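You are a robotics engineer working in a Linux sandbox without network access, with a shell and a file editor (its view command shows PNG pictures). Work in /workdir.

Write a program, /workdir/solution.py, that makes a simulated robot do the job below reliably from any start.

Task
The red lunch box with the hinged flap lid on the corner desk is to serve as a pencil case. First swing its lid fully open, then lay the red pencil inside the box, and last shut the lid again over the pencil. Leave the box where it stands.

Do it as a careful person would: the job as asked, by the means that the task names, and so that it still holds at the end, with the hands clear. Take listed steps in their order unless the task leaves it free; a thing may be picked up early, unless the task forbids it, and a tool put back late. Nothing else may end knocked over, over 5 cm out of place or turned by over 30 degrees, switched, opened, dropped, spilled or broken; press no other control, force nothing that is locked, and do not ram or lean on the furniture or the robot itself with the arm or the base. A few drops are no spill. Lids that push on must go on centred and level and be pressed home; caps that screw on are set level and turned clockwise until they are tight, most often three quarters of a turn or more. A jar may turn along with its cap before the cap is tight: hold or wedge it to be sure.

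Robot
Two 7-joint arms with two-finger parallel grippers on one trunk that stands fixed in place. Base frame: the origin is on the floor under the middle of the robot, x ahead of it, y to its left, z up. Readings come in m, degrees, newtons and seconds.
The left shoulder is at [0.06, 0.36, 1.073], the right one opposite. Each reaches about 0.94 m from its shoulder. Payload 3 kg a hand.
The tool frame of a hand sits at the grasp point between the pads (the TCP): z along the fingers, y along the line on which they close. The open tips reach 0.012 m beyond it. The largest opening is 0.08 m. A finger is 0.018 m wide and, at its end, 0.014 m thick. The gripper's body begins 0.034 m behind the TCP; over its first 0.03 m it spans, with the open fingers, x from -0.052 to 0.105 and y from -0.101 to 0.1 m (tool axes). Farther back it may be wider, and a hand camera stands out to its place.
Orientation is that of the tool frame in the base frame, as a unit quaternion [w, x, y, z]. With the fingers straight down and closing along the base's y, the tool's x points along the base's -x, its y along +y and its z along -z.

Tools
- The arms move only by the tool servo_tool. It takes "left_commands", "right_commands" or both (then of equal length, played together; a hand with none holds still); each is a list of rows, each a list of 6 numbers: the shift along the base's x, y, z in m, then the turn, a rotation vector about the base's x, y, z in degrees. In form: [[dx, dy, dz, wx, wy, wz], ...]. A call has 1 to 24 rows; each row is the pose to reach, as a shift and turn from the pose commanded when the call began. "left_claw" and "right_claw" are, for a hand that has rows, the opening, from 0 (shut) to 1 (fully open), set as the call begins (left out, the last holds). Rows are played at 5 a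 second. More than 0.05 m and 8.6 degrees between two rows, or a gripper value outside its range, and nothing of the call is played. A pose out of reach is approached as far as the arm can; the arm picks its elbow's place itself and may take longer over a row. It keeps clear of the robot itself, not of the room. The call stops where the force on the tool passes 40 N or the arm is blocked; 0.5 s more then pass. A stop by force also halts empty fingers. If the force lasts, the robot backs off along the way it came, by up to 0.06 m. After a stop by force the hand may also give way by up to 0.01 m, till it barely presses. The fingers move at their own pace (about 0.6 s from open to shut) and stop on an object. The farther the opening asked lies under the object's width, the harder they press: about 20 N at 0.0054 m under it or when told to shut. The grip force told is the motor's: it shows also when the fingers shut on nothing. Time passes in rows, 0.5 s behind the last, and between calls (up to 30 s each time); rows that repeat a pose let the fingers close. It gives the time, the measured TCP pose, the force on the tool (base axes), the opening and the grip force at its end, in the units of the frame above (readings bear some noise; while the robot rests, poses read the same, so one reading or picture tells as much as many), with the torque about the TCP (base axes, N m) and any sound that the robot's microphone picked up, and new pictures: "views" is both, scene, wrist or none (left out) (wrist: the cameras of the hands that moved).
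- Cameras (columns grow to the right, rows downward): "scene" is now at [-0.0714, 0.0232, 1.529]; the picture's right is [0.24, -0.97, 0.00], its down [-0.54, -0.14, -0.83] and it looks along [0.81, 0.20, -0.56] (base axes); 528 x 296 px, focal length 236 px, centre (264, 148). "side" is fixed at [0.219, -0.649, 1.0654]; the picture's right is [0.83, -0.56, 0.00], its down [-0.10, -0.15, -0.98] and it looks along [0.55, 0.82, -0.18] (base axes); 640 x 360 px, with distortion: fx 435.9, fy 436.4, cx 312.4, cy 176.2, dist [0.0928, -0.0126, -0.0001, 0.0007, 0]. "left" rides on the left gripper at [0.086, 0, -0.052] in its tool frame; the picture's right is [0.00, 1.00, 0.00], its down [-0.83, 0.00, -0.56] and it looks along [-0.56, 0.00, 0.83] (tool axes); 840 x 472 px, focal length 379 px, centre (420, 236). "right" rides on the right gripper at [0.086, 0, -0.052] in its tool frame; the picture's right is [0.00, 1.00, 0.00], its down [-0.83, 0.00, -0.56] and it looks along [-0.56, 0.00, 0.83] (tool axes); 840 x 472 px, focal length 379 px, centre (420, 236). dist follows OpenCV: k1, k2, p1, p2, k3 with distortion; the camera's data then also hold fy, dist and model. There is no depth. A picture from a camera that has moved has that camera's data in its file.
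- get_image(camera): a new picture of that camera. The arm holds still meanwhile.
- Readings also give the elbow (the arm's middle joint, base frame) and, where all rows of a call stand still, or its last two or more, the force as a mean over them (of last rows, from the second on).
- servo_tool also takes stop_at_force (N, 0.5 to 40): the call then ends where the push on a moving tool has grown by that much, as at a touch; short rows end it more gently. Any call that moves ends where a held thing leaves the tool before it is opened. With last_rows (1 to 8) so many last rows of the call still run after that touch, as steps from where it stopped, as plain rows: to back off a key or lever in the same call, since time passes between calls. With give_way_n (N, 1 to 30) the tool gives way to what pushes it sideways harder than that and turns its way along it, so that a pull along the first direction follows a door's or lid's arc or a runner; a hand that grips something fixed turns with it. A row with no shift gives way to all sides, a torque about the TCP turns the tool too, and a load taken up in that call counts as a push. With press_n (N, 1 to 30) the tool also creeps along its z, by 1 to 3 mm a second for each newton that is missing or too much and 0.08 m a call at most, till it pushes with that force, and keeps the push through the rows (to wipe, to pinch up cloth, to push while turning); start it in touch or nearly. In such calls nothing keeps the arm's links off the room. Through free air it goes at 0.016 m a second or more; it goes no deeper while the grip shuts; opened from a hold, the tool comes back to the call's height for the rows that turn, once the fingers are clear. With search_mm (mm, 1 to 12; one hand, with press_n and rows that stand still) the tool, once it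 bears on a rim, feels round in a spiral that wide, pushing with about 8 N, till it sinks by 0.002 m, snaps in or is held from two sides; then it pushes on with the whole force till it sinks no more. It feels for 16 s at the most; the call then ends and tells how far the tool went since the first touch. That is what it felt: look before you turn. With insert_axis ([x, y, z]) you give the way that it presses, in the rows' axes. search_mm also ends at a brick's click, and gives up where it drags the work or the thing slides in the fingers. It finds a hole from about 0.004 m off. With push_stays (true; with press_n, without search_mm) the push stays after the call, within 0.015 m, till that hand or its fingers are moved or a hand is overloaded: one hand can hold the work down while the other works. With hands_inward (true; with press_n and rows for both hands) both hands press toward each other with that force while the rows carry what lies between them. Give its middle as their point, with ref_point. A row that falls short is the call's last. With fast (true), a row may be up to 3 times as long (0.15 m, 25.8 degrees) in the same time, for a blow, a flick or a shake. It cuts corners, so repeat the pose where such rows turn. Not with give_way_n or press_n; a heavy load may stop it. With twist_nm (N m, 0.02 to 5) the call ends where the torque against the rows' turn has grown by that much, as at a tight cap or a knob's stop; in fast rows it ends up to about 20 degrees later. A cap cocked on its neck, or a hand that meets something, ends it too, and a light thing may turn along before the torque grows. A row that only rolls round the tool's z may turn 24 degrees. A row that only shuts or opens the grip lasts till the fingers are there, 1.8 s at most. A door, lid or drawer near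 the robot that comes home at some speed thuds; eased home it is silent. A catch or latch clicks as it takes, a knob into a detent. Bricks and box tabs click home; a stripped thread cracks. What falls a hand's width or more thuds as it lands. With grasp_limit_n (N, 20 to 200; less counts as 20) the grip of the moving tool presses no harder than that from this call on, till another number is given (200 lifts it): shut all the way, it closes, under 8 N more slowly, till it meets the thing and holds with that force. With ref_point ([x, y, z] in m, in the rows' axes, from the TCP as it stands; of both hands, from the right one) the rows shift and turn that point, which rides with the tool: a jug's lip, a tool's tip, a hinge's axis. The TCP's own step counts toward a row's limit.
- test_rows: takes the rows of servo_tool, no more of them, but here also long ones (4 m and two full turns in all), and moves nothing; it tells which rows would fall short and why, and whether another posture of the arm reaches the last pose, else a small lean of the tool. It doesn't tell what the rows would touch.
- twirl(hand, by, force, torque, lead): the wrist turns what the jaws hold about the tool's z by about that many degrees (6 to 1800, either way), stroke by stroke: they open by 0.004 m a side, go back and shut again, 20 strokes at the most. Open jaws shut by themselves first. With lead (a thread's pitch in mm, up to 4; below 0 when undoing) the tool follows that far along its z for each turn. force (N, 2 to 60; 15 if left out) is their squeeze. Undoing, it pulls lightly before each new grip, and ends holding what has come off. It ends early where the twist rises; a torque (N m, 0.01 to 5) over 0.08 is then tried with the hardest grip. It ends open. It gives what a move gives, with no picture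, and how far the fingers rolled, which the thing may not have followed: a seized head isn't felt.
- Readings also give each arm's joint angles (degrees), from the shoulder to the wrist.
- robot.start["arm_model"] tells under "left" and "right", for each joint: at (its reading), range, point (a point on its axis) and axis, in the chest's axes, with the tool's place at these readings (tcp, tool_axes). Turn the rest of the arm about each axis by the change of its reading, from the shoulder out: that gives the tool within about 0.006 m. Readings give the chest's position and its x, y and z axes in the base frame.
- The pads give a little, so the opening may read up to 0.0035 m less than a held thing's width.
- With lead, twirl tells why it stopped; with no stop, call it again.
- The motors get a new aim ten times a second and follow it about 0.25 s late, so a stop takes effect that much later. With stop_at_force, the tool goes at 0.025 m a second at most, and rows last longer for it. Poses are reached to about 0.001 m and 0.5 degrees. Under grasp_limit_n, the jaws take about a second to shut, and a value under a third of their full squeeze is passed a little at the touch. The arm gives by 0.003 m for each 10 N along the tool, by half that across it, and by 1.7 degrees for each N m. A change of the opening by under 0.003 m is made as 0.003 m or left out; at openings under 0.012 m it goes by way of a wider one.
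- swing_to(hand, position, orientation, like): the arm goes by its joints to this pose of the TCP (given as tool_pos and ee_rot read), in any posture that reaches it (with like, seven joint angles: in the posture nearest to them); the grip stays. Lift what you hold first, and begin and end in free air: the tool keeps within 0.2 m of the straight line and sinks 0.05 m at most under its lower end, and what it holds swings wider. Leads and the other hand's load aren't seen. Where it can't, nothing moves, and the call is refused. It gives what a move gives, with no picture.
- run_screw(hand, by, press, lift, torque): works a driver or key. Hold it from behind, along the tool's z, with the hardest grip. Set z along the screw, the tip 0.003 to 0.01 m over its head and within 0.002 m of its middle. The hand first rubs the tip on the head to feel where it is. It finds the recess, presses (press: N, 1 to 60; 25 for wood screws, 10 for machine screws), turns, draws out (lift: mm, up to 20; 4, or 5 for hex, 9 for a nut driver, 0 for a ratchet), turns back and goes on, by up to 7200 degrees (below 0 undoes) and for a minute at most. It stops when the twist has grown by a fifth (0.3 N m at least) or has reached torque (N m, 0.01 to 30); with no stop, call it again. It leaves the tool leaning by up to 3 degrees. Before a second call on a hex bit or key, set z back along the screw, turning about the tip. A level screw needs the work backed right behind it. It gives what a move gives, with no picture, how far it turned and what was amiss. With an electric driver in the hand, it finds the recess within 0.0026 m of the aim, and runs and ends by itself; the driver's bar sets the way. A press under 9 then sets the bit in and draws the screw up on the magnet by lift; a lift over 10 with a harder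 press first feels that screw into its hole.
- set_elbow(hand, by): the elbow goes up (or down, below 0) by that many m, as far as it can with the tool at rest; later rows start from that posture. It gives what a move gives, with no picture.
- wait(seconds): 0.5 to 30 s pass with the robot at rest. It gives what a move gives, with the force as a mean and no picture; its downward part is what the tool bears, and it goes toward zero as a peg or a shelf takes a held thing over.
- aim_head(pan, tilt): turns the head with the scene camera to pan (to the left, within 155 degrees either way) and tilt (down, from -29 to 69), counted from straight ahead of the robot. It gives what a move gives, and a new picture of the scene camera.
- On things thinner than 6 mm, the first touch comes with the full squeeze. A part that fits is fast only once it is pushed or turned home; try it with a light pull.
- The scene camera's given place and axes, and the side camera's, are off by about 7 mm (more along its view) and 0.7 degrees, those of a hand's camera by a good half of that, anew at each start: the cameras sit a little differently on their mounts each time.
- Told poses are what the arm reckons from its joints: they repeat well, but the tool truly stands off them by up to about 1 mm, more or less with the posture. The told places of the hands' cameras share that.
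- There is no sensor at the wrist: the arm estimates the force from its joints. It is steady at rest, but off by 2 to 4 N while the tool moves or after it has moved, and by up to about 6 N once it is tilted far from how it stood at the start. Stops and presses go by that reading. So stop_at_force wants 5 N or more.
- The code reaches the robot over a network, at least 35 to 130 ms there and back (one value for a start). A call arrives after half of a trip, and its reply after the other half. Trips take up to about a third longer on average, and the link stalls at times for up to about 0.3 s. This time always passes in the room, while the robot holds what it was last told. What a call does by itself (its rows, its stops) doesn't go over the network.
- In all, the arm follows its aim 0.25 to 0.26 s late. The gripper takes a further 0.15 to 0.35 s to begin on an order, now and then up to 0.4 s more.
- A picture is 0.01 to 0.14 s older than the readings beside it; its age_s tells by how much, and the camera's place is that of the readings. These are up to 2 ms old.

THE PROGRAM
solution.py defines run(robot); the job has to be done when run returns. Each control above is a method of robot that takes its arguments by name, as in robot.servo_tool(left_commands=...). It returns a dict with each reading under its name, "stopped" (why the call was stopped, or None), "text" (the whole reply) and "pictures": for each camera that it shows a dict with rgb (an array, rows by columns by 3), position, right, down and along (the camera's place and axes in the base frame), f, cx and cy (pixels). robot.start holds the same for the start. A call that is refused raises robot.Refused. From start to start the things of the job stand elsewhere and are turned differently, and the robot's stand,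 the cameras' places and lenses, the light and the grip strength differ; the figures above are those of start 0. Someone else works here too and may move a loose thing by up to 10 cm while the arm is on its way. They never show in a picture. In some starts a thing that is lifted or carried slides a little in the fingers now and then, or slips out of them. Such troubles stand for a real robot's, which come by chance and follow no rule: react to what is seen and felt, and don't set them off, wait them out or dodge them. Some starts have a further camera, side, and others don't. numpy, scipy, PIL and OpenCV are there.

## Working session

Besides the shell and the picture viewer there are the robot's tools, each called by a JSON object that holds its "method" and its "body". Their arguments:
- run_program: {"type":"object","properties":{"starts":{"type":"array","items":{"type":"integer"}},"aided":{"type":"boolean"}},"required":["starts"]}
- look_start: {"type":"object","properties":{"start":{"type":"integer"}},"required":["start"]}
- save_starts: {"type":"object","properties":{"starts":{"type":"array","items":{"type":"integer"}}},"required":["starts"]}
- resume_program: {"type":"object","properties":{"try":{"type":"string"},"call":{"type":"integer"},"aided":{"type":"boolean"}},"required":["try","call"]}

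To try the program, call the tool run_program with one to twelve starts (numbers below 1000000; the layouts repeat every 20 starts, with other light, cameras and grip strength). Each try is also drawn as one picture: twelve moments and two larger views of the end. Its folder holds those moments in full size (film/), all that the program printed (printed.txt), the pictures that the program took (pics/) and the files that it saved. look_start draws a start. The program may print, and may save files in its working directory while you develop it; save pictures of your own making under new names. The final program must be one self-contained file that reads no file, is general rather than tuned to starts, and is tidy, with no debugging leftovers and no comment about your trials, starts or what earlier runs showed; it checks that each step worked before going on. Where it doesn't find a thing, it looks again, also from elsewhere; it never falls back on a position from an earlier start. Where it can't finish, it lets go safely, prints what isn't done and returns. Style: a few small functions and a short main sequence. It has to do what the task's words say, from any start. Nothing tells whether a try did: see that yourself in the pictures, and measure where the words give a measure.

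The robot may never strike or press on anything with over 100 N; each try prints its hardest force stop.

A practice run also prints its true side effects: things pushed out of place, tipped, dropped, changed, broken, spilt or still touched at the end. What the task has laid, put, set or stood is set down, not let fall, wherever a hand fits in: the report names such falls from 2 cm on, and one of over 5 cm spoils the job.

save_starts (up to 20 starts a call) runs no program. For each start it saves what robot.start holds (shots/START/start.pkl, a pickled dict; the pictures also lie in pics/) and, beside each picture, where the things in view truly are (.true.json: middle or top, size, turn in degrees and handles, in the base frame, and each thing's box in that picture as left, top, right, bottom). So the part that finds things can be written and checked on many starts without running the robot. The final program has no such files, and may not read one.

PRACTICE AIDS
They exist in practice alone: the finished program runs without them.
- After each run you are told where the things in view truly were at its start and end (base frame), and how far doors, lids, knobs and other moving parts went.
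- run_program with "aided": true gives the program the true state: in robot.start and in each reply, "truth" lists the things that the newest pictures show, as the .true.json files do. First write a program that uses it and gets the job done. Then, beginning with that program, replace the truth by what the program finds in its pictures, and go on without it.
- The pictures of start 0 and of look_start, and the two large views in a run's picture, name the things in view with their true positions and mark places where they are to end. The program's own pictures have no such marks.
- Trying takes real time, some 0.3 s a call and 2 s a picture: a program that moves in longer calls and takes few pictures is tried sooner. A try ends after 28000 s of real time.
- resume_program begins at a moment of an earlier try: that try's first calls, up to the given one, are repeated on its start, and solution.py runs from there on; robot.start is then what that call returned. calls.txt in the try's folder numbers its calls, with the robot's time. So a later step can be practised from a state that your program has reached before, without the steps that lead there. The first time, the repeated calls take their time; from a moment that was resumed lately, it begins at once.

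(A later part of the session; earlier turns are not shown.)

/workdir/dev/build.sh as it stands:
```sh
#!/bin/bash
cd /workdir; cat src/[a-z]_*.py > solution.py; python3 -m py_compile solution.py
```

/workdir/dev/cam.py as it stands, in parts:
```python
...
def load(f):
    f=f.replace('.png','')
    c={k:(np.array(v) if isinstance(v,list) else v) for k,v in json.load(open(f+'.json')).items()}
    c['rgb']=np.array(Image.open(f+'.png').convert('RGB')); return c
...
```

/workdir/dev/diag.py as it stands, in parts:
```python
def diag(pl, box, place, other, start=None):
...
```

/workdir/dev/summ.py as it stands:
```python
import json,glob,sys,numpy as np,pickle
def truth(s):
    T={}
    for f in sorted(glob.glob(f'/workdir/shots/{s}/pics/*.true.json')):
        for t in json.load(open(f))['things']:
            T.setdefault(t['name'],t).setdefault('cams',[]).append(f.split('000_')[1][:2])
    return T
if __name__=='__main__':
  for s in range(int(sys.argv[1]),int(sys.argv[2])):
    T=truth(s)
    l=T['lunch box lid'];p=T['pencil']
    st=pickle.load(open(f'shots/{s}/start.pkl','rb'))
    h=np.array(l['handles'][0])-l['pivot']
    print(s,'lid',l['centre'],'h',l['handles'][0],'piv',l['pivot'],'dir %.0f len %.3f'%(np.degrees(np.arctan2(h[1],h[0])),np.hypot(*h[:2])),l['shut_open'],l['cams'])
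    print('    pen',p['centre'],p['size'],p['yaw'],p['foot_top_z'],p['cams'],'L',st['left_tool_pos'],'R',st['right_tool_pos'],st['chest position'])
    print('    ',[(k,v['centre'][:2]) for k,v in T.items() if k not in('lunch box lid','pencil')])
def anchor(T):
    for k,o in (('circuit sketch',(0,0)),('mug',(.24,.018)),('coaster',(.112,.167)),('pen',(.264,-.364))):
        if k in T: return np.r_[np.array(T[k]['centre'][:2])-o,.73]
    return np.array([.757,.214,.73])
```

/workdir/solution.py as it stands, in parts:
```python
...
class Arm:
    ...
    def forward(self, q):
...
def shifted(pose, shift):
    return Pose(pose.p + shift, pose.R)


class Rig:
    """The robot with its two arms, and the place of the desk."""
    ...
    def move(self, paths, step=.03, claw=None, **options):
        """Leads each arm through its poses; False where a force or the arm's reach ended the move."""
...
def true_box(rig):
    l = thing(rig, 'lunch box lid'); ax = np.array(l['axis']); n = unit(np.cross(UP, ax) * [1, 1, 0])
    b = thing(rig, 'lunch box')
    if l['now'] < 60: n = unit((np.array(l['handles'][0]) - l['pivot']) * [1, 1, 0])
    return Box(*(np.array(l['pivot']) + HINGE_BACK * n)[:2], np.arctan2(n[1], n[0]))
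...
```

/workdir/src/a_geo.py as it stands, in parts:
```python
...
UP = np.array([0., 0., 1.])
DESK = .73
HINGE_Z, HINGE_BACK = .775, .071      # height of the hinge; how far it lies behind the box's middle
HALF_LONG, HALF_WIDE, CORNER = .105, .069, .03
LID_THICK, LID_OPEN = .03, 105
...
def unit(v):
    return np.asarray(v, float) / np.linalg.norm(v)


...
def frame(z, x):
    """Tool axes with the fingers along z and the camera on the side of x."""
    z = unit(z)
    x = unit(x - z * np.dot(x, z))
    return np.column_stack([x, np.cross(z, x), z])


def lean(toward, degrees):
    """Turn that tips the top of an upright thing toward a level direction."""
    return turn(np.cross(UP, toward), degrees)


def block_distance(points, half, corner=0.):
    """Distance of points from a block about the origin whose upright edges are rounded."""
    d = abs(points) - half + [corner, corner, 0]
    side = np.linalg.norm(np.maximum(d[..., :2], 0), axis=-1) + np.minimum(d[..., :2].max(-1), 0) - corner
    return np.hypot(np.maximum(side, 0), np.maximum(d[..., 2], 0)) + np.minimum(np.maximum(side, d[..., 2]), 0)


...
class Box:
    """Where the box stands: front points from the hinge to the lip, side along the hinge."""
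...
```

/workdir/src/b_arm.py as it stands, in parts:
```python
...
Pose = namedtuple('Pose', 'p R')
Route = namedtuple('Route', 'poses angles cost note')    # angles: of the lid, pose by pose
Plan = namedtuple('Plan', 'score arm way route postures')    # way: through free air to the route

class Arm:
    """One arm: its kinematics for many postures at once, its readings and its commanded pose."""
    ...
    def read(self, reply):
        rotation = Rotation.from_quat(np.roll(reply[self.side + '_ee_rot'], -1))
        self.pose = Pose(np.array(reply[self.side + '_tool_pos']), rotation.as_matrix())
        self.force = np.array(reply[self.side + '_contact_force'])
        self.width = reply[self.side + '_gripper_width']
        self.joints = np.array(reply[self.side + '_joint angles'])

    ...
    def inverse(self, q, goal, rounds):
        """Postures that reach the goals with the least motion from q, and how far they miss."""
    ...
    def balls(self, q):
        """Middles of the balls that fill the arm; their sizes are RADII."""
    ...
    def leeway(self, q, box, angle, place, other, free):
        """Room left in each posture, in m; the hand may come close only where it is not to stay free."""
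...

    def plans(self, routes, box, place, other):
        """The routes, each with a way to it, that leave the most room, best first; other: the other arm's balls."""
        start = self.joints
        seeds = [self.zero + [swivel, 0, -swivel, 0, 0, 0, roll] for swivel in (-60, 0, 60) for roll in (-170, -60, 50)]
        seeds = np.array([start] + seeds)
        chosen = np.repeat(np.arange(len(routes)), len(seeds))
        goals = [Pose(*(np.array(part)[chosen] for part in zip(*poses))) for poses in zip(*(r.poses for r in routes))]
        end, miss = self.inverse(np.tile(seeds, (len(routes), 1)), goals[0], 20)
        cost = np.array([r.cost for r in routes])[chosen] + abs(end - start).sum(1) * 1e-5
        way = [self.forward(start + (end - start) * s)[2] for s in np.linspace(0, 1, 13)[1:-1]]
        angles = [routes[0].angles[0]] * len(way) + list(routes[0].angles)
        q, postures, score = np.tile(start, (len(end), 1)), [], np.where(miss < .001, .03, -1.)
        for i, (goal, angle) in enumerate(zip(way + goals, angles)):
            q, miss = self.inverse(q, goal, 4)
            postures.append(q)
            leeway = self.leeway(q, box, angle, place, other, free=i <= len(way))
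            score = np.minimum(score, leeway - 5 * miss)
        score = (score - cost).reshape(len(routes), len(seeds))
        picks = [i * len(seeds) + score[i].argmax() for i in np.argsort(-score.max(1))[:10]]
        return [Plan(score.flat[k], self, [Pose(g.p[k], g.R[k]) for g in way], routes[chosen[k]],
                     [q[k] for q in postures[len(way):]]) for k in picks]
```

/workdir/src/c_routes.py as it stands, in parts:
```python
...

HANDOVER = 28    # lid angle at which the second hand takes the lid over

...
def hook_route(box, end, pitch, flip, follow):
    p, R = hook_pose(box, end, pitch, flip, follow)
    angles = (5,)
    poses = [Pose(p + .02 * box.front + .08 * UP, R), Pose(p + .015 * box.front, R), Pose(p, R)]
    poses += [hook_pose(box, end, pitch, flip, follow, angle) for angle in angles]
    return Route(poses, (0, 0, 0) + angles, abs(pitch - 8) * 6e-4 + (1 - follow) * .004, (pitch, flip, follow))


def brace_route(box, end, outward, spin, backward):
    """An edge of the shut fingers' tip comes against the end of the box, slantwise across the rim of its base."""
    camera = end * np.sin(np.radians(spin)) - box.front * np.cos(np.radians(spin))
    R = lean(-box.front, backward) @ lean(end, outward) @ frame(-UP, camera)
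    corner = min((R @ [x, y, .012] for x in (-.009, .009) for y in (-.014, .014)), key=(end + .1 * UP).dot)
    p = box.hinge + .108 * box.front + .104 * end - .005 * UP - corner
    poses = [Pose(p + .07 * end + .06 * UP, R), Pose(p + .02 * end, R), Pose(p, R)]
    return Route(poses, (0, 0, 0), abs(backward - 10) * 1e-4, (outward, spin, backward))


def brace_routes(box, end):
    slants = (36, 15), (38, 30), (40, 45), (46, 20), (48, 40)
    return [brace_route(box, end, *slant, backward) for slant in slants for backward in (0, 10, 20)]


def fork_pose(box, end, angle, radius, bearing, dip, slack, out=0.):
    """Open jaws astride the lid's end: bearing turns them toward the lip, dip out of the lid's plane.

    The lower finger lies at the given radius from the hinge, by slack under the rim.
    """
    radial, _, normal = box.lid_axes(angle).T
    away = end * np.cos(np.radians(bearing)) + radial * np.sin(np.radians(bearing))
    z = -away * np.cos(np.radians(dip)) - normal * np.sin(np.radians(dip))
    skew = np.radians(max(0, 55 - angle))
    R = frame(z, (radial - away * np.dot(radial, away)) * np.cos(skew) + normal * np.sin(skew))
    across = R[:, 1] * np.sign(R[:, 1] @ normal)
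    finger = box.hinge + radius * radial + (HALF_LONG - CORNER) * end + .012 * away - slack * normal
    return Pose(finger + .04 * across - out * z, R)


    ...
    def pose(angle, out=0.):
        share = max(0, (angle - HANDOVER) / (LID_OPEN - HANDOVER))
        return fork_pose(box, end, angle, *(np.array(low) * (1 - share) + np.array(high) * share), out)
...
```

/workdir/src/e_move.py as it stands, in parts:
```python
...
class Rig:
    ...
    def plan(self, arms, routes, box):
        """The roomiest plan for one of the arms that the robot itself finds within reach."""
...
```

```bash
cd /workdir; cat > dev/t4.py <<'E'
for f in ('a_geo','b_arm','c_routes'): exec(open(f'src/{f}.py').read())
box=Box(0,0,0); end=box.side
palm=np.array([[x,y,z] for y in np.linspace(-.1,.1,41) for x,z in ((-.02,-.036),(0,-.035),(.02,-.036),(-.03,-.06),(.03,-.06),(-.03,-.09),(.03,-.09))])
palm=palm[(abs(palm[:,1])<.096)|(abs(palm[:,0])<.025)]
extra=np.array([[x,y,z] for x in (.08,.111) for y in (-.018,.018) for z in (-.048,-.085)]+[[-.052,y,z] for y in (-.015,.015) for z in (-.05,-.08)])
pts=np.vstack([palm,extra])
for back in (-10,0,10,20):
  print('back',back)
  for lam in (36,40,44,48,52,56):
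    row=''
    for spin in (15,30,40,45,50):
        p,R=brace_route(box,end,lam,spin,back).poses[2]
        w=p+pts@R.T
        lid=(w-box.hinge)-[HINGE_BACK,0,LID_THICK/2]
        d=block_distance(lid,np.array([HALF_WIDE-.004,HALF_LONG-.004,LID_THICK/2]),CORNER).min()
        row+=f'  s{spin}: lid{d*1e3:3.0f} desk{(w[:,2].min()-DESK)*1e3:3.0f} ny{abs(R[:,1]@end):.2f}'
    print(lam,row)
E
python3 dev/t4.py
```

```text
back -10
36   s15: lid 22 desk  9 ny0.78  s30: lid 22 desk  7 ny0.70  s40: lid 22 desk  8 ny0.62  s45: lid 22 desk  9 ny0.57  s50: lid 22 desk 11 ny0.52
40   s15: lid 24 desk  1 ny0.74  s30: lid 23 desk -1 ny0.66  s40: lid 24 desk  0 ny0.59  s45: lid 24 desk  2 ny0.54  s50: lid 24 desk  4 ny0.49
44   s15: lid 25 desk -7 ny0.69  s30: lid 25 desk -9 ny0.62  s40: lid 25 desk -7 ny0.55  s45: lid 26 desk -6 ny0.51  s50: lid 26 desk -3 ny0.46
48   s15: lid 27 desk-15 ny0.65  s30: lid 27 desk-17 ny0.58  s40: lid 27 desk-15 ny0.51  s45: lid 28 desk-13 ny0.47  s50: lid 28 desk-10 ny0.43
52   s15: lid 29 desk-22 ny0.59  s30: lid 29 desk-24 ny0.53  s40: lid 29 desk-22 ny0.47  s45: lid 30 desk-20 ny0.44  s50: lid 30 desk-17 ny0.40
56   s15: lid 31 desk-30 ny0.54  s30: lid 31 desk-32 ny0.48  s40: lid 32 desk-29 ny0.43  s45: lid 32 desk-27 ny0.40  s50: lid 32 desk-23 ny0.36
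back 0
36   s15: lid 20 desk 10 ny0.78  s30: lid 20 desk 12 ny0.70  s40: lid 20 desk 17 ny0.62  s45: lid 20 desk 19 ny0.57  s50: lid 20 desk 22 ny0.52
40   s15: lid 22 desk  1 ny0.74  s30: lid 22 desk  4 ny0.66  s40: lid 22 desk  9 ny0.59  s45: lid 22 desk 12 ny0.54  s50: lid 22 desk 14 ny0.49
44   s15: lid 24 desk -7 ny0.69  s30: lid 24 desk -4 ny0.62  s40: lid 24 desk  1 ny0.55  s45: lid 24 desk  4 ny0.51  s50: lid 24 desk  5 ny0.46
48   s15: lid 26 desk-15 ny0.65  s30: lid 26 desk-12 ny0.58  s40: lid 26 desk -7 ny0.51  s45: lid 26 desk -3 ny0.47  s50: lid 26 desk -3 ny0.43
52   s15: lid 28 desk-23 ny0.59  s30: lid 28 desk-20 ny0.53  s40: lid 28 desk-14 ny0.47  s45: lid 28 desk-10 ny0.44  s50: lid 28 desk-12 ny0.40
56   s15: lid 30 desk-31 ny0.54  s30: lid 30 desk-27 ny0.48  s40: lid 30 desk-21 ny0.43  s45: lid 30 desk-17 ny0.40  s50: lid 30 desk-20 ny0.36
back 10
36   s15: lid 16 desk 10 ny0.78  s30: lid 14 desk 18 ny0.70  s40: lid 12 desk 17 ny0.62  s45: lid 11 desk 15 ny0.57  s50: lid 13 desk 14 ny0.52
40   s15: lid 17 desk  2 ny0.74  s30: lid 16 desk 10 ny0.66  s40: lid 14 desk  9 ny0.59  s45: lid 14 desk  6 ny0.54  s50: lid 14 desk  5 ny0.49
44   s15: lid 19 desk -6 ny0.69  s30: lid 18 desk  2 ny0.62  s40: lid 16 desk  1 ny0.55  s45: lid 16 desk -2 ny0.51  s50: lid 16 desk -4 ny0.46
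48   s15: lid 22 desk-14 ny0.65  s30: lid 20 desk -6 ny0.58  s40: lid 19 desk -7 ny0.51  s45: lid 19 desk-10 ny0.47  s50: lid 18 desk-12 ny0.43
52   s15: lid 24 desk-22 ny0.59  s30: lid 22 desk-13 ny0.53  s40: lid 21 desk-15 ny0.47  s45: lid 22 desk-18 ny0.44  s50: lid 21 desk-20 ny0.40
56   s15: lid 27 desk-29 ny0.54  s30: lid 25 desk-20 ny0.48  s40: lid 24 desk-22 ny0.43  s45: lid 24 desk-26 ny0.40  s50: lid 23 desk-28 ny0.36
back 20
36   s15: lid  8 desk 12 ny0.78  s30: lid  4 desk  7 ny0.70  s40: lid  3 desk  5 ny0.62  s45: lid  4 desk  5 ny0.57  s50: lid  2 desk  5 ny0.52
40   s15: lid 10 desk  4 ny0.74  s30: lid  6 desk  0 ny0.66  s40: lid  7 desk -3 ny0.59  s45: lid  6 desk -3 ny0.54  s50: lid  3 desk -3 ny0.49
44   s15: lid 12 desk -4 ny0.69  s30: lid  8 desk -7 ny0.62  s40: lid 10 desk-10 ny0.55  s45: lid  7 desk-11 ny0.51  s50: lid  7 desk-11 ny0.46
48   s15: lid 15 desk-11 ny0.65  s30: lid 11 desk-14 ny0.58  s40: lid 12 desk-18 ny0.51  s45: lid 10 desk-19 ny0.47  s50: lid 11 desk-19 ny0.43
52   s15: lid 18 desk-19 ny0.59  s30: lid 14 desk-20 ny0.53  s40: lid 14 desk-25 ny0.47  s45: lid 13 desk-26 ny0.44  s50: lid 15 desk-27 ny0.40
56   s15: lid 21 desk-26 ny0.54  s30: lid 18 desk-27 ny0.48  s40: lid 17 desk-32 ny0.43  s45: lid 17 desk-33 ny0.40  s50: lid 19 desk-34 ny0.36
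```

```bash
cd /workdir; cat dev/diag.py; python3 - <<'E'
s=open('src/c_routes.py').read()
a=s.index('def brace_routes'); b=s.index('def fork_pose')
s=s[:a]+'''def brace_routes(box, end):
    slants = [(34, spin, backward) for spin in (10, 30, 50) for backward in (-10, 0, 7)] + [(40, 50, 0), (39, 32, 8)]
    return [brace_route(box, end, *slant) for slant in slants]


'''+s[b:]
s=s.replace("abs(backward - 10) * 1e-4","abs(backward) * 2e-4")
open('src/c_routes.py','w').write(s)
E
cat > dev/t5.py <<'E'
exec(open('dev/t.py').read().split('for s in')[0])
def setup(s):
    st=pickle.load(open(f'shots/{s}/start.pkl','rb')); l=truth(s)['lunch box lid']
    h=np.array(l['handles'][0])-l['pivot']; hd=np.arctan2(h[1],h[0]); c=np.array(l['pivot'][:2])+.071*unit(h[:2])
    box=Box(*c,hd); place=anchor(truth(s))+[-.112,.379,0]
    arms=[Arm(st,'left'),Arm(st,'right')]
    for a,y in zip(arms,(.36,-.36)):
        a.joints=a.inverse(a.zero[None],Pose(np.array([.36,y,1.02]),frame(-UP,np.array([-1.,0,0]))),30)[0][0]
    return box,place,arms
def one(s):
    box,place,arms=setup(s); out=[]
    for (A,B),sg,k,p in product((arms,arms[::-1]),(1,-1),(1,-1),(0,4,8)):
        end=box.side*sg
        if end[0]>.75: continue
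        hk=A.plans([hook_route(box,end,p,k,1)._replace(cost=0)],box,place,B.balls(B.joints[None])[0])[0]
        if hk.score>-.02:
            ob=A.balls(hk.postures[2][None])[0]
            br=B.plans(brace_routes(box,end),box,place,ob)[0]
            out.append((round(min(br.score,hk.score)*1000),A.side[0],p,k,round(hk.score*1e3),round(br.score*1e3),br.route.note,diag(br,box,place,ob)[:40]))
    out.sort(reverse=True)
    return f'{s} {np.degrees(box.pose[2]):.0f} '+' | '.join(' '.join(map(str,o)) for o in [next((o for o in out if o[2]==p),()) for p in (0,8)])
if __name__=='__main__':
    from multiprocessing import Pool
    for r in Pool(4).map(one,range(20)): print(r)
E
nproc; time OMP_NUM_THREADS=1 python3 dev/t5.py
```

```text
def diag(pl, box, place, other, start=None):
    A=pl.arm; q=(A.joints if start is None else start)[None]; worst=[]
    ang=[pl.route.angles[0]]*len(pl.way)+list(pl.route.angles)
    for i,(g,a) in enumerate(zip(pl.way+list(pl.route.poses),ang)):
        q,miss=A.inverse(q,g,4); free=i<=len(pl.way)
        balls=A.balls(q); body=slice(None if free else -3); p=(balls-place)[0]
        T=dict(miss=-5*miss+(miss<1e-3),reach=2*(WRIST_REACH-np.linalg.norm(balls[:,7]-balls[:,0],axis=1)),joint=np.minimum(q-A.low,A.high-q)[0]/500,
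          pillar=(rod_distance(balls[:,6:],A.points[0]-.4*UP,A.points[0])-RADII[6:]-.12)[0],
          fold=(np.linalg.norm(balls[:,10:,None]-balls[:,None,2:6],axis=3)-RADII[10:,None]-RADII[2:6])[0]+.02,
          apart=(np.linalg.norm(balls[:,body,None]-other,axis=3)-RADII[body,None]-RADII)[0],
          desk=(p[:,2]-RADII)[body], room=(room_distance(balls,place)-RADII)[0,body]+1e-6, near=(box.distance(balls,a)-RADII)[0,body]+(-.005 if free else .015))
        for k,v in T.items():
            j=np.unravel_index(np.argmin(v),v.shape); worst.append((round(float(v.min())*1000),k,i-len(pl.way),tuple(map(int,j)),balls[0,j[0]]-place if k=='room' else None))
    out={}
    for w in sorted(worst,key=lambda w:w[0]): out.setdefault(w[1],w)
    return ' '.join(f'{w[1]}{w[0]}@{w[2]}{w[3]}'+('' if w[4] is None else str(np.round(w[4]*100))) for w in list(out.values())[:2])
2
0 -87 -17 r 0 -1 7 -17 (39, 32, 8) apart4@2(24, 9) desk26@1(10,) | -7 r 8 1 10 -7 (39, 32, 8) apart14@2(24, 9) desk26@1(10,)
1 -96 -11 r 0 1 7 -11 (39, 32, 8) apart9@2(25, 9) desk26@1(10,) | -3 r 8 1 10 -3 (39, 32, 8) apart17@2(25, 9) desk26@1(10,)
2 -106 8 r 0 1 8 8 (39, 32, 8) apart18@2(20, 19) joint25@-11(3,) | 6 r 8 1 11 6 (39, 32, 8) apart21@2(20, 19) joint25@-11(3,)
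3 31  | 
4 -167 8 r 0 1 8 17 (34, 10, 7) apart22@2(20, 19) desk25@1(10,) | 11 r 8 1 11 19 (34, 10, 7) desk25@1(10,) room25@1(10,)[ 10. -41.   
5 90 -3 l 0 1 8 -3 (39, 32, 8) apart18@2(20, 11) joint24@-11(3,) | -4 l 8 1 11 -4 (39, 32, 8) apart17@2(25, 8) joint24@-11(3,)
6 165 8 l 0 1 8 8 (34, 10, 0) apart12@2(11, 23) room14@2(18,)[  5. -81 | 9 l 8 1 11 9 (34, 10, 0) room14@2(18,)[  5. -81.   4.] joint21@-1
7 84 -14 l 0 1 7 -14 (34, 30, 7) apart6@2(25, 8) joint23@-11(3,) | -8 l 8 1 10 -8 (34, 10, 7) apart12@0(11, 8) joint22@-11(3,)
8 147 -1004 r 0 1 7 -1004 (34, 50, 0) miss-462@1(0,) room-21@0(9,)[ 11. -25.   | -1004 r 8 1 10 -1004 (34, 50, 0) miss-462@1(0,) room-21@0(9,)[ 11. -25.  
9 136 8 l 0 1 8 9 (34, 10, 0) apart12@2(11, 23) joint16@1(5,) | 11 l 8 1 11 17 (34, 10, 0) joint20@-11(3,) apart22@2(20, 11)
10 45 -12 r 0 1 6 -12 (40, 50, 0) apart6@2(23, 9) desk22@1(21,) | 
11 -84 -25 r 0 -1 7 -25 (39, 32, 8) apart8@2(25, 9) near15@-1(30,) | -20 r 8 -1 10 -20 (34, 30, 7) apart5@2(25, 9) near17@-1(30,)
12 -115 8 r 0 1 8 17 (34, 10, 7) apart22@2(20, 19) joint25@-11(3,) | 0 r 8 1 11 0 (39, 32, 8) apart21@2(25, 9) joint24@-11(3,)
13 -100 -8 r 0 1 8 -8 (39, 32, 8) apart12@2(25, 9) desk26@1(10,) | -3 r 8 1 11 -3 (39, 32, 8) apart16@2(25, 9) desk26@1(10,)
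14 60 -13 r 0 1 5 -13 (40, 50, 0) joint3@0(5,) apart5@2(23, 9) | -47 l 8 1 10 -47 (34, 10, 7) apart-24@0(27, 5) near5@-1(28,)
15 19 8 r 0 -1 8 8 (39, 32, 8) apart18@2(20, 19) desk26@1(18,) | 
16 115 8 l 0 1 8 17 (34, 10, 7) joint21@0(5,) apart22@2(20, 11) | 11 l 8 1 11 19 (34, 10, 7) joint25@-11(3,) desk25@1(18,)
17 91 -20 l 0 1 -20 -9 (39, 32, 8) apart11@2(25, 8) joint26@-11(3,) | 0 l 8 1 7 0 (39, 32, 8) apart19@2(25, 8) joint26@-11(3,)
18 63 -27 r 0 1 -4 -27 (40, 50, 0) apart-8@-1(10, 9) desk22@1(21,) | -21 r 8 1 -5 -21 (34, 50, 7) apart-1@-2(10, 9) joint26@-11(3,)
19 178 8 r 0 1 8 11 (34, 10, 7) room17@-7(24,)[  9. -25.  31.] apart22@2 | 11 r 8 1 11 14 (34, 10, 0) room19@-7(24,)[  9. -25.  31.] apart22@2
real	0m23.854s
user	0m40.622s
sys	0m3.295s
```

```bash
cd /workdir; python3 - <<'E'
s=open('src/c_routes.py').read()
a=s.index('HANDOVER = 28'); b=s.index('def brace_route(')
s=s[:a]+'''def hook_route(box, end, pitch, roll, flip):
    """Jaws round the lip, rolled toward the given end so that the pad on that side comes just under it."""
    R = lean(box.front, pitch) @ lean(end, roll) @ frame(-UP, flip * box.front)
    p = box.hinge + .1412 * box.front + .031 * np.sin(np.radians(roll)) * UP - .0033 * end - R @ [-.009 * flip, 0, -.005]
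    poses = [Pose(p + .02 * box.front + .08 * UP, R), Pose(p + .015 * box.front, R), Pose(p, R)]
    return Route(poses, (0, 0, 0), abs(pitch - 3) * 6e-4 + abs(roll - 11) * 5e-4, (pitch, roll, flip))


'''+s[b:]
s=s.replace("[(40, 50, 0), (39, 32, 8)]","[(42, 52, 0), (40, 32, 9)]")
open('src/c_routes.py','w').write(s)
s=open('dev/t5.py').read()
s=s.replace("for (A,B),sg,k,p in product((arms,arms[::-1]),(1,-1),(1,-1),(0,4,8)):","for (A,B),sg,k,p,r in product((arms,arms[::-1]),(1,-1),(1,-1),(-3,3,8),(6,11,16)):")
s=s.replace("hook_route(box,end,p,k,1)._replace(cost=0)","hook_route(box,end,p,r,k)").replace("A.side[0],p,k,","A.side[0],round(np.degrees(np.arctan2(end[1],end[0]))),p,r,k,")
s=s.replace("for o in [next((o for o in out if o[2]==p),()) for p in (0,8)])","for o in out[:1])+f' {box.pose[:2]*100}'").replace("Pool(4)","Pool(2)")
open('dev/t5.py','w').write(s)
E
time OMP_NUM_THREADS=1 python3 dev/t5.py
```

```text
0 -87 8 r -177 8 6 1 8 12 (40, 32, 9) desk23@1(21,) room23@1(21,)[ -2. -61.    [ 75. -15.]
1 -96 3 r 174 8 11 1 7 3 (40, 32, 9) desk23@1(21,) room23@1(21,)[ -0. -53.    [ 87. -10.]
2 -106 10 r 164 3 6 1 10 18 (40, 32, 9) desk23@1(21,) room23@1(21,)[ -5. -50.    [ 75. -11.]
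3 31  [77. -5.]
4 -167 10 r 103 3 11 1 10 19 (34, 10, 7) apart24@2(20, 19) desk25@1(10,) [ 79. -19.]
5 90 10 l 180 3 6 1 10 14 (40, 32, 9) desk23@1(21,) room23@1(21,)[-11. -63.    [66.  5.]
6 165 9 l -105 8 6 1 9 9 (34, 10, 0) room14@2(18,)[  5. -81.   4.] joint21@-1 [ 64. -11.]
7 84 6 l 174 8 6 1 8 6 (34, 30, 7) joint23@-11(3,) apart23@2(20, 11) [71. -9.]
8 147 6 l -123 8 11 1 6 8 (34, 30, 0) room13@2(21,)[  9. -82.   7.] apart14@2( [ 81. -14.]
9 136 10 l -134 3 6 1 10 17 (34, 10, 0) joint20@-11(3,) apart22@2(11, 23) [70. -4.]
10 45 4 r 135 -3 6 -1 4 5 (42, 52, 0) desk17@1(21,) room17@1(21,)[ -2. -53.    [ 76. -20.]
11 -84 -8 r -174 8 6 -1 8 -8 (34, 30, 7) near17@-1(30,) apart20@2(24, 9) [ 68. -12.]
12 -115 11 r 155 3 6 1 11 18 (40, 32, 9) desk23@1(21,) room23@1(21,)[ -8. -52.    [ 55. -21.]
13 -100 10 r 170 3 6 1 10 13 (40, 32, 9) desk23@1(21,) room23@1(21,)[ -4. -52.    [ 77. -16.]
14 60 -6 r 150 -3 6 1 2 -6 (34, 50, 7) apart11@2(20, 11) joint22@-11(3,) [72. -5.]
15 19 10 r 109 3 6 -1 10 19 (40, 32, 9) desk23@1(21,) room23@1(21,)[  4. -44.    [ 71. -14.]
16 115 10 l -155 3 6 1 10 19 (34, 10, 7) joint25@-11(3,) desk25@1(18,) [72.  4.]
17 91 5 l -179 8 11 1 5 5 (40, 32, 9) desk23@1(21,) room23@1(21,)[  2. -66.    [84. -2.]
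18 63 -7 r 153 8 6 -1 8 -7 (42, 52, 0) apart12@-2(10, 9) desk17@1(21,) [ 75. -21.]
19 178 10 r 88 3 6 1 10 15 (34, 30, 0) apart19@2(20, 19) room21@1(21,)[ 26. -43 [ 70. -11.]
real	1m11.765s
user	1m59.730s
sys	0m8.811s
```

```bash
cd /workdir; cat > dev/t6.py <<'E'
exec(open('dev/t5.py').read().split('def one')[0])
def one(s):
    box0,place,arms=setup(s); res=[]
    for tn in (0,-8,8,-16,16):
      box=Box(*box0.pose[:2],box0.pose[2]+np.radians(tn)); out=[]
      for (A,B),sg,k,p in product((arms,arms[::-1]),(1,-1),(1,-1),(-3,3,8)):
        end=box.side*sg
        if end[0]>.6 or end[1]*np.sign(A.points[0,1])>.75: continue
        hk=A.plans([hook_route(box,end,p,10,k)],box,place,B.balls(B.joints[None])[0])[0]
        if hk.score>-.02:
            ob=A.balls(hk.postures[2][None])[0]
            br=B.plans(brace_routes(box,end),box,place,ob)[0]
            out.append((round(min(br.score,hk.score+.005)*1000),A.side[0],p,k,diag(br,box,place,ob).split(' desk')[0].split(' room')[0][:20]))
      out.sort(reverse=True); res.append(f'{tn}: '+(' '.join(map(str,out[0])) if out else '-'))
      if out and tn==0 and out[0][0]>=8: break
    return f'{s} {np.degrees(box0.pose[2]):.0f} '+' | '.join(res)
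from multiprocessing import Pool
for r in Pool(2).map(one,range(20)): print(r)
E
time OMP_NUM_THREADS=1 python3 dev/t6.py
```

```text
0 -87 0: 1 r 8 1 apart22@2(24, 9) | -8: 5 r 8 1 desk23@1(21,) | 8: -12 r 8 1 apart13@-1(20, 9) ne | -16: 8 r 8 -1 desk23@1(21,) | 16: -38 r 8 -1 apart-14@-1(27, 5)
1 -96 0: 6 r 8 1 desk23@1(21,) | -8: 11 r 8 1 desk23@1(21,) | 8: 0 r 8 1 apart20@0(26, 5) | -16: 14 r 3 1 apart22@2(20, 19) | 16: -
2 -106 0: 13 r 8 1 desk23@1(21,)
3 31 0: - | -8: - | 8: - | -16: - | 16: -
4 -167 0: 15 r 3 1 desk25@1(10,)
5 90 0: 7 l 8 -1 desk23@1(21,) | -8: -10 l 8 1 apart11@2(25, 8) nea | 8: 14 l 3 1 joint21@1(5,) apart2 | -16: -28 r 3 1 miss-7@-3(0,) apart- | 16: 15 l 3 1 joint22@-11(3,)
6 165 0: 9 l 8 1 room14@2(18,)[  5. -
7 84 0: -5 l 8 1 apart15@2(25, 8) joi | -8: -10 l 8 1 apart11@2(25, 8) joi | 8: 9 l 8 1 joint13@1(5,) | -16: -12 r 8 1 apart8@-2(11, 9) joi | 16: 14 l 3 1 joint21@-11(3,)
8 147 0: 8 l 8 1 room13@2(21,)[  9. -
9 136 0: 15 l 3 1 apart19@2(11, 23) jo
10 45 0: 4 r 3 1 apart15@2(20, 11) | -8: 2 r -3 1 apart13@2(20, 11) | 8: 2 r 3 1 apart15@2(20, 11) | -16: 6 r -3 -1 apart13@2(20, 19) | 16: -10 r 8 -1 apart8@-2(10, 9)
11 -84 0: -16 r 8 -1 apart11@2(24, 9) nea | -8: 5 r 8 1 desk23@1(21,) | 8: -32 r 8 1 miss-34@-4(0,) apart | -16: 9 r -3 1 apart21@2(20, 19) | 16: -40 r 8 -1 apart-12@-1(25, 9) n
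12 -115 0: 15 r 3 1 joint25@-11(3,)
13 -100 0: 7 r 8 -1 desk23@1(21,) | -8: 10 r 8 1 desk23@1(21,) | 8: 5 r 8 -1 desk23@1(21,) | -16: 14 r 3 1 apart22@2(20, 19) | 16: 1 r 8 1 apart22@2(24, 9)
14 60 0: -7 r 3 1 apart10@2(20, 11) jo | -8: 0 r -3 1 joint4@0(5,) apart13 | 8: -10 r 8 1 apart9@-2(11, 9) joi | -16: 0 r -3 -1 apart13@2(20, 19) | 16: 5 l 8 1 desk23@1(21,)
15 19 0: 14 r 3 -1 apart22@2(20, 19)
16 115 0: 14 l 3 1 joint25@-11(3,)
17 91 0: 5 l 8 1 desk23@1(21,) | -8: - | 8: 12 l 8 1 joint22@0(5,) | -16: - | 16: 14 l 3 1 apart22@2(20, 11)
18 63 0: -18 r 8 -1 apart0@-2(10, 9) | -8: 4 r 8 1 apart16@2(20, 11) | 8: -32 r -3 -1 apart-13@-2(10, 9) | -16: 7 r 8 -1 apart16@2(20, 19) | 16: -43 r -3 -1 apart-23@-2(11, 9)
19 178 0: 14 r 3 1 room19@-7(24,)[  9. 
real	0m46.870s
user	1m24.912s
sys	0m6.261s
```

```bash
cd /workdir; grep -l "swing_to\|set_elbow" dev/*.py; cat > dev/e48.py <<'E'
def run(robot):
    rig = Rig(robot); box = true_box(rig)
    np.set_printoptions(precision=3)
    arm = rig.arms[1]
    goal = Pose(np.array([.62, -.25, .92]), frame(-UP, np.array([0, -1., 0])))
    for sw in (-50, 50):
        q, miss = arm.inverse(np.array([arm.zero + [sw, 0, -sw, 0, 0, 0, 0]]), goal, 30)
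        print('want', np.round(q[0]), miss, arm.forward(q)[0][0, 3])
        r = rig.read(robot.swing_to(hand='right', position=list(goal.p), orientation=list(np.roll(Rotation.from_matrix(goal.R).as_quat(), 1)), like=list(q[0])))
        arm.aim = goal
        print('got ', np.round(arm.joints), r['t'], arm.pose.p, r['right_elbow'], r['stopped'], r['text'][:200].replace('\n', ' '))
        for d in ([0, 0, -.06], [.05, 0, 0], [0, 0, 0], [0, 0, 0], [-.05, 0, .06]):
            pred = arm.inverse(arm.joints[None], shifted(arm.aim, d), 6)[0][0]
            rig.move({arm: [shifted(arm.aim, np.array(d))] * 3}, step=.01)
            print('    ', np.round(arm.joints), np.round(pred), rig.reply['t'], rig.reply['right_elbow'], arm.force)
E
bash dev/build.sh; cat dev/e48.py >> solution.py
```

```text
dev/e32.py
dev/lib0.py
```

{"method": "run_program", "body": {"starts": [11], "aided": true}}

```text
start 11: the program ran to its end; ended at 24 s after 12 calls; force stops 0; side effects: none; picture: runs/065_start11/film.png
truly, at the start (base frame, m): lunch box lid middle [0.677, -0.123, 0.797], turned to -0.0 degrees (shut 0.0, open 105.0); pencil middle [0.76, 0.134, 0.734], turned 123.0 degrees; circuit sketch middle [0.657, 0.114, 0.73], its own corners [[0.549, 0.132, 0.73], [0.631, 0.008, 0.73], [0.764, 0.096, 0.73], [0.683, 0.22, 0.73]], 100% lying open; fleece wrap middle [0.82, -0.511, 0.79], its own corners [[1.117, -0.591, 0.765], [0.635, -0.237, 0.658], [0.739, -0.497, 0.42], [1.018, -0.633, 0.594]], 17% lying open; memory card box middle [0.769, 0.281, 0.741], turned 20.0 degrees; lunch box middle [0.677, -0.12, 0.752], turned 6.0 degrees; coaster middle [0.769, 0.281, 0.732], turned 0.0 degrees
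truly, at the end (base frame, m): lunch box lid middle [0.677, -0.123, 0.797], turned to -0.0 degrees (shut 0.0, open 105.0); pencil middle [0.76, 0.134, 0.734], turned 123.0 degrees; lunch box middle [0.677, -0.12, 0.752], turned 6.0 degrees; timing sketch middle [0.712, -0.118, 0.73], its own corners [[0.691, -0.271, 0.73], [0.841, -0.202, 0.73], [0.732, 0.034, 0.73], [0.583, -0.035, 0.731]], 100% lying open; pen middle [0.921, -0.25, 0.734], turned 0.0 degrees; fleece wrap middle [0.82, -0.511, 0.79], its own corners [[1.117, -0.591, 0.765], [0.635, -0.237, 0.658], [0.739, -0.497, 0.42], [1.018, -0.633, 0.594]], 17% lying open; circuit sketch middle [0.657, 0.114, 0.73], its own corners [[0.549, 0.132, 0.73], [0.631, 0.008, 0.73], [0.764, 0.096, 0.73], [0.683, 0.22, 0.73]], 100% lying open; memory card box middle [0.769, 0.281, 0.741], turned 20.0 degrees; coaster middle [0.769, 0.281, 0.732], turned 0.0 degrees
truly, parts that move: lunch box lid turns from 0 (shut) to 105 (open) degrees: -0 at the start, -0 to -0 on the way, -0 at the end
want [-41.  26.  54. 121. -29.  47. -59.] [0.] [ 0.24  -0.429  1.336]
got  [-40.  25.  53. 121. -27.  47. -60.] 2.2 [ 0.62 -0.25  0.92] [0.24, -0.4251, 1.3382] None t: 2.2 left_tool_pos: [0.5103, 0.2128, 1.0805] left_ee_rot: [0.0, 0.0, 1.0, 0.0] left_contact_force: [-0.2, -0.5, 2.5] left_wrist_torque: [0.04, 0.01, 0.01] left_gripper_width: 0.0801 left_finger_forc
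     [-34.  32.  46. 121. -34.  41. -56.] [-35.  32.  46. 121. -35.  41. -55.] 4.4 [0.271, -0.432, 1.3119] [-0.1 -0.7  1. ]
     [-30.  38.  43. 110. -35.  46. -58.] [-30.  38.  43. 110. -36.  46. -57.] 6.6 [0.2982, -0.431, 1.285] [-1.6 -2.8  1.5]
     [-30.  38.  43. 110. -35.  46. -58.] [-30.  38.  43. 110. -35.  46. -57.] 7.8 [0.2982, -0.431, 1.285] [-1.7 -2.7  1.4]
     [-30.  38.  43. 110. -35.  46. -58.] [-30.  38.  43. 110. -35.  46. -57.] 9.0 [0.2982, -0.431, 1.285] [-1.7 -2.7  1.2]
     [-40.  25.  53. 121. -27.  47. -60.] [-39.  25.  52. 121. -27.  46. -61.] 11.6 [0.2391, -0.424, 1.3381] [ 1.  -0.9 -1. ]
want [ 49.  20. -39. 122.  18.  44. -91.] [0.] [ 0.208 -0.267  1.349]
got  [ 46.  19. -36. 122.  16.  44. -90.] 15.0 [ 0.62 -0.25  0.92] [0.2101, -0.273, 1.3501] None t: 15.0 left_tool_pos: [0.5104, 0.2128, 1.0804] left_ee_rot: [0.0, 0.0, 1.0, 0.0] left_contact_force: [0.7, 0.1, 1.0] left_wrist_torque: [-0.18, 0.17, 0.13] left_gripper_width: 0.0801 left_finger_forc
     [ 42.  26. -31. 122.  22.  37. -94.] [ 43.  26. -32. 122.  23.  37. -94.] 17.2 [0.238, -0.2561, 1.3269] [-1.5 -1.5  1.2]
     [ 39.  33. -30. 111.  24.  42. -95.] [ 38.  33. -30. 111.  23.  42. -95.] 19.4 [0.266, -0.2461, 1.3002] [-1.1 -0.4  0.8]
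     [ 39.  33. -30. 111.  24.  42. -95.] [ 39.  33. -30. 111.  24.  42. -95.] 20.5 [0.266, -0.2461, 1.3002] [-1.2 -0.4  0.7]
     [ 39.  33. -30. 111.  24.  42. -95.] [ 39.  33. -30. 111.  24.  42. -95.] 21.7 [0.266, -0.2461, 1.3002] [-1.1 -0.4  0.6]
     [ 45.  19. -35. 122.  16.  43. -90.] [ 47.  19. -37. 122.  16.  44. -90.] 24.3 [0.21, -0.275, 1.3509] [-0.9 -0.8 -0.9]
```

```bash
cd /workdir; python3 - <<'E'
s=open('src/b_arm.py').read()
a=s.index("    def plans(")
s=s[:a]+'''    def plan(self, routes, box, place, other, prefer=None):
        """The route, and the postures along it, that leave the most room; other: the other arm's balls."""
        seeds = [self.zero + [swivel, 0, -swivel, 0, 0, 0, roll] for swivel in (-80, -40, 0, 40, 80) for roll in (-170, -60, 50)]
        seeds = np.array([self.joints] + seeds)
        chosen = np.repeat(np.arange(len(routes)), len(seeds))
        q, postures, room = np.tile(seeds, (len(routes), 1)), [], []
        for i, angle in enumerate(routes[0].angles):
            goal = Pose(*(np.array(part)[chosen] for part in zip(*(route.poses[i] for route in routes))))
            q, miss = self.inverse(q, goal, 4 if i else 20)
            postures.append(q)
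            room.append(self.leeway(q, box, angle, place, other, free=i == 0) - 5 * miss)
        for share in np.linspace(0, 1, 13)[2:-1]:
            way = self.joints + (postures[0] - self.joints) * share
            room.append(self.leeway(way, box, routes[0].angles[0], place, other, free=True))
        score = np.minimum(np.min(room, axis=0), .03) - np.array([route.cost for route in routes])[chosen]
        elbow_out = self.forward(q)[0][:, 3, 1] * np.sign(self.points[0, 1])
        best = np.argmax(score + (prefer or 0) * elbow_out - abs(postures[0] - self.joints).sum(1) * 1e-5)
        return Plan(score[best], self, routes[chosen[best]], [q[best] for q in postures])
'''
s=s.replace("Plan = namedtuple('Plan', 'score arm way route postures')    # way: through free air to the route","Plan = namedtuple('Plan', 'score arm route postures')")
open('src/b_arm.py','w').write(s)
s=open('dev/diag.py').read()
s=s.replace("""    ang=[pl.route.angles[0]]*len(pl.way)+list(pl.route.angles)
    for i,(g,a) in enumerate(zip(pl.way+list(pl.route.poses),ang)):
        q,miss=A.inverse(q,g,4); free=i<=len(pl.way)""","""    way=[A.joints+(pl.postures[0]-A.joints)*t for t in np.linspace(0,1,13)[2:-1]]; n=len(way)
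    ang=[pl.route.angles[0]]*n+list(pl.route.angles)
    for i,(q,a) in enumerate(zip(way+list(pl.postures),ang)):
        q=q[None]; miss=A.inverse(q,pl.route.poses[i-n],1)[1] if i>=n else np.zeros(1); free=i<=n""").replace("i-len(pl.way)","i-n")
open('dev/diag.py','w').write(s)
E
cat > dev/t6.py <<'E'
exec(open('dev/t5.py').read().split('def one')[0])
def one(s):
    box,place,arms=setup(s); res=[]
    for p in (2,8):
      out=[]
      for (A,B),sg,k in product((arms,arms[::-1]),(1,-1),(1,-1)):
        end=box.side*sg
        if end[0]>.6 or end[1]*np.sign(A.points[0,1])>.75: continue
        for pref in (0,.05):
          hk=A.plan([hook_route(box,end,p,11,k)._replace(cost=0)],box,place,B.balls(B.joints[None])[0],pref)
          if hk.score>-.02:
            ob=A.balls(hk.postures[2][None])[0]
            br=B.plan(brace_routes(box,end),box,place,ob)
            out.append((round(min(br.score,hk.score+.005)*1000),A.side[0],k,pref,round(hk.score*1e3),br.route.note,diag(br,box,place,ob).split(' desk')[0].split(' room')[0][:20]))
      out.sort(reverse=True); res.append(f'{p}: '+(' '.join(map(str,out[0])) if out else '-'))
    return f'{s} {np.degrees(box.pose[2]):.0f} '+' | '.join(res)
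from multiprocessing import Pool
for r in Pool(2).map(one,range(20)): print(r)
E
time OMP_NUM_THREADS=1 python3 dev/t6.py
```

```text
0 -87 2: 16 r 1 0.05 11 (40, 32, 9) apart21@2(20, 19) | 8: 18 r 1 0.05 13 (40, 32, 9) desk23@1(21,)
1 -96 2: 11 r 1 0.05 11 (40, 32, 9) apart21@2(20, 19) | 8: 18 r 1 0.05 13 (40, 32, 9) desk23@1(21,)
2 -106 2: 16 r 1 0.05 11 (34, 10, 7) apart24@2(20, 19) | 8: 18 r 1 0.05 13 (34, 10, 0) desk24@1(10,)
3 31 2: - | 8: -
4 -167 2: 16 r 1 0.05 11 (34, 10, 7) apart24@2(20, 19) | 8: 18 r 1 0.05 13 (34, 10, 0) desk24@1(10,)
5 90 2: 16 l 1 0.05 11 (34, 10, 7) apart24@2(20, 11) | 8: 18 l 1 0.05 13 (34, 10, 0) desk24@1(18,)
6 165 2: 14 l 1 0.05 11 (34, 10, 0) room14@2(18,)[  5. - | 8: 14 l 1 0.05 13 (34, 10, 0) room14@2(18,)[  5. -
7 84 2: 16 l 1 0.05 11 (34, 10, 7) apart24@2(20, 11) | 8: 18 l 1 0.05 13 (34, 10, 7) desk25@1(18,)
8 147 2: -343 r 1 0.05 11 (34, 50, -10) miss-381@0(0,) | 8: 18 l 1 0.05 13 (34, 10, 0) room22@1(21,)[ 11. -
9 136 2: 16 l 1 0.05 11 (34, 10, 7) room22@2(21,)[  8. - | 8: 18 l 1 0.05 13 (34, 10, 0) desk24@1(18,)
10 45 2: 5 r -1 0.05 11 (42, 52, 0) apart13@2(20, 19) | 8: -
11 -84 2: 16 r 1 0.05 11 (40, 32, 9) apart21@2(20, 19) | 8: 18 r 1 0.05 13 (34, 10, 7) desk25@1(10,)
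12 -115 2: 16 r 1 0.05 11 (34, 10, 7) apart24@2(20, 19) | 8: 18 r 1 0.05 13 (34, 10, 0) desk24@1(10,)
13 -100 2: 16 r 1 0.05 11 (34, 10, 7) apart24@2(20, 19) | 8: 18 r 1 0.05 13 (34, 10, 7) desk25@1(10,)
14 60 2: -2 l 1 0.05 11 (40, 32, 9) near7@-2(29,) apart1 | 8: 6 l 1 0.05 13 (40, 32, 9) near7@-2(29,)
15 19 2: 16 r 1 0.05 11 (40, 32, 9) apart21@2(20, 11) | 8: -8 r -1 0.05 -13 (40, 32, 9) desk23@1(21,)
16 115 2: 16 l 1 0.05 11 (34, 10, 7) apart24@2(20, 11) | 8: 18 l 1 0.05 13 (34, 10, 0) desk24@1(18,)
17 91 2: 2 l 1 0.05 -1 (40, 32, 9) apart18@2(25, 8) | 8: 9 l 1 0.05 11 (40, 32, 9) desk23@1(21,)
18 63 2: -6 r -1 0.05 11 (42, 52, 0) apart9@-1(10, 9) | 8: -4 r -1 0.05 13 (42, 52, 0) apart11@-1(10, 9)
19 178 2: 11 r 1 0.05 11 (34, 30, 0) room11@-2(9,)[  8. - | 8: 11 r 1 0.05 13 (34, 30, 0) room11@-2(9,)[  8. -
real	0m23.435s
user	0m38.536s
sys	0m4.996s
```

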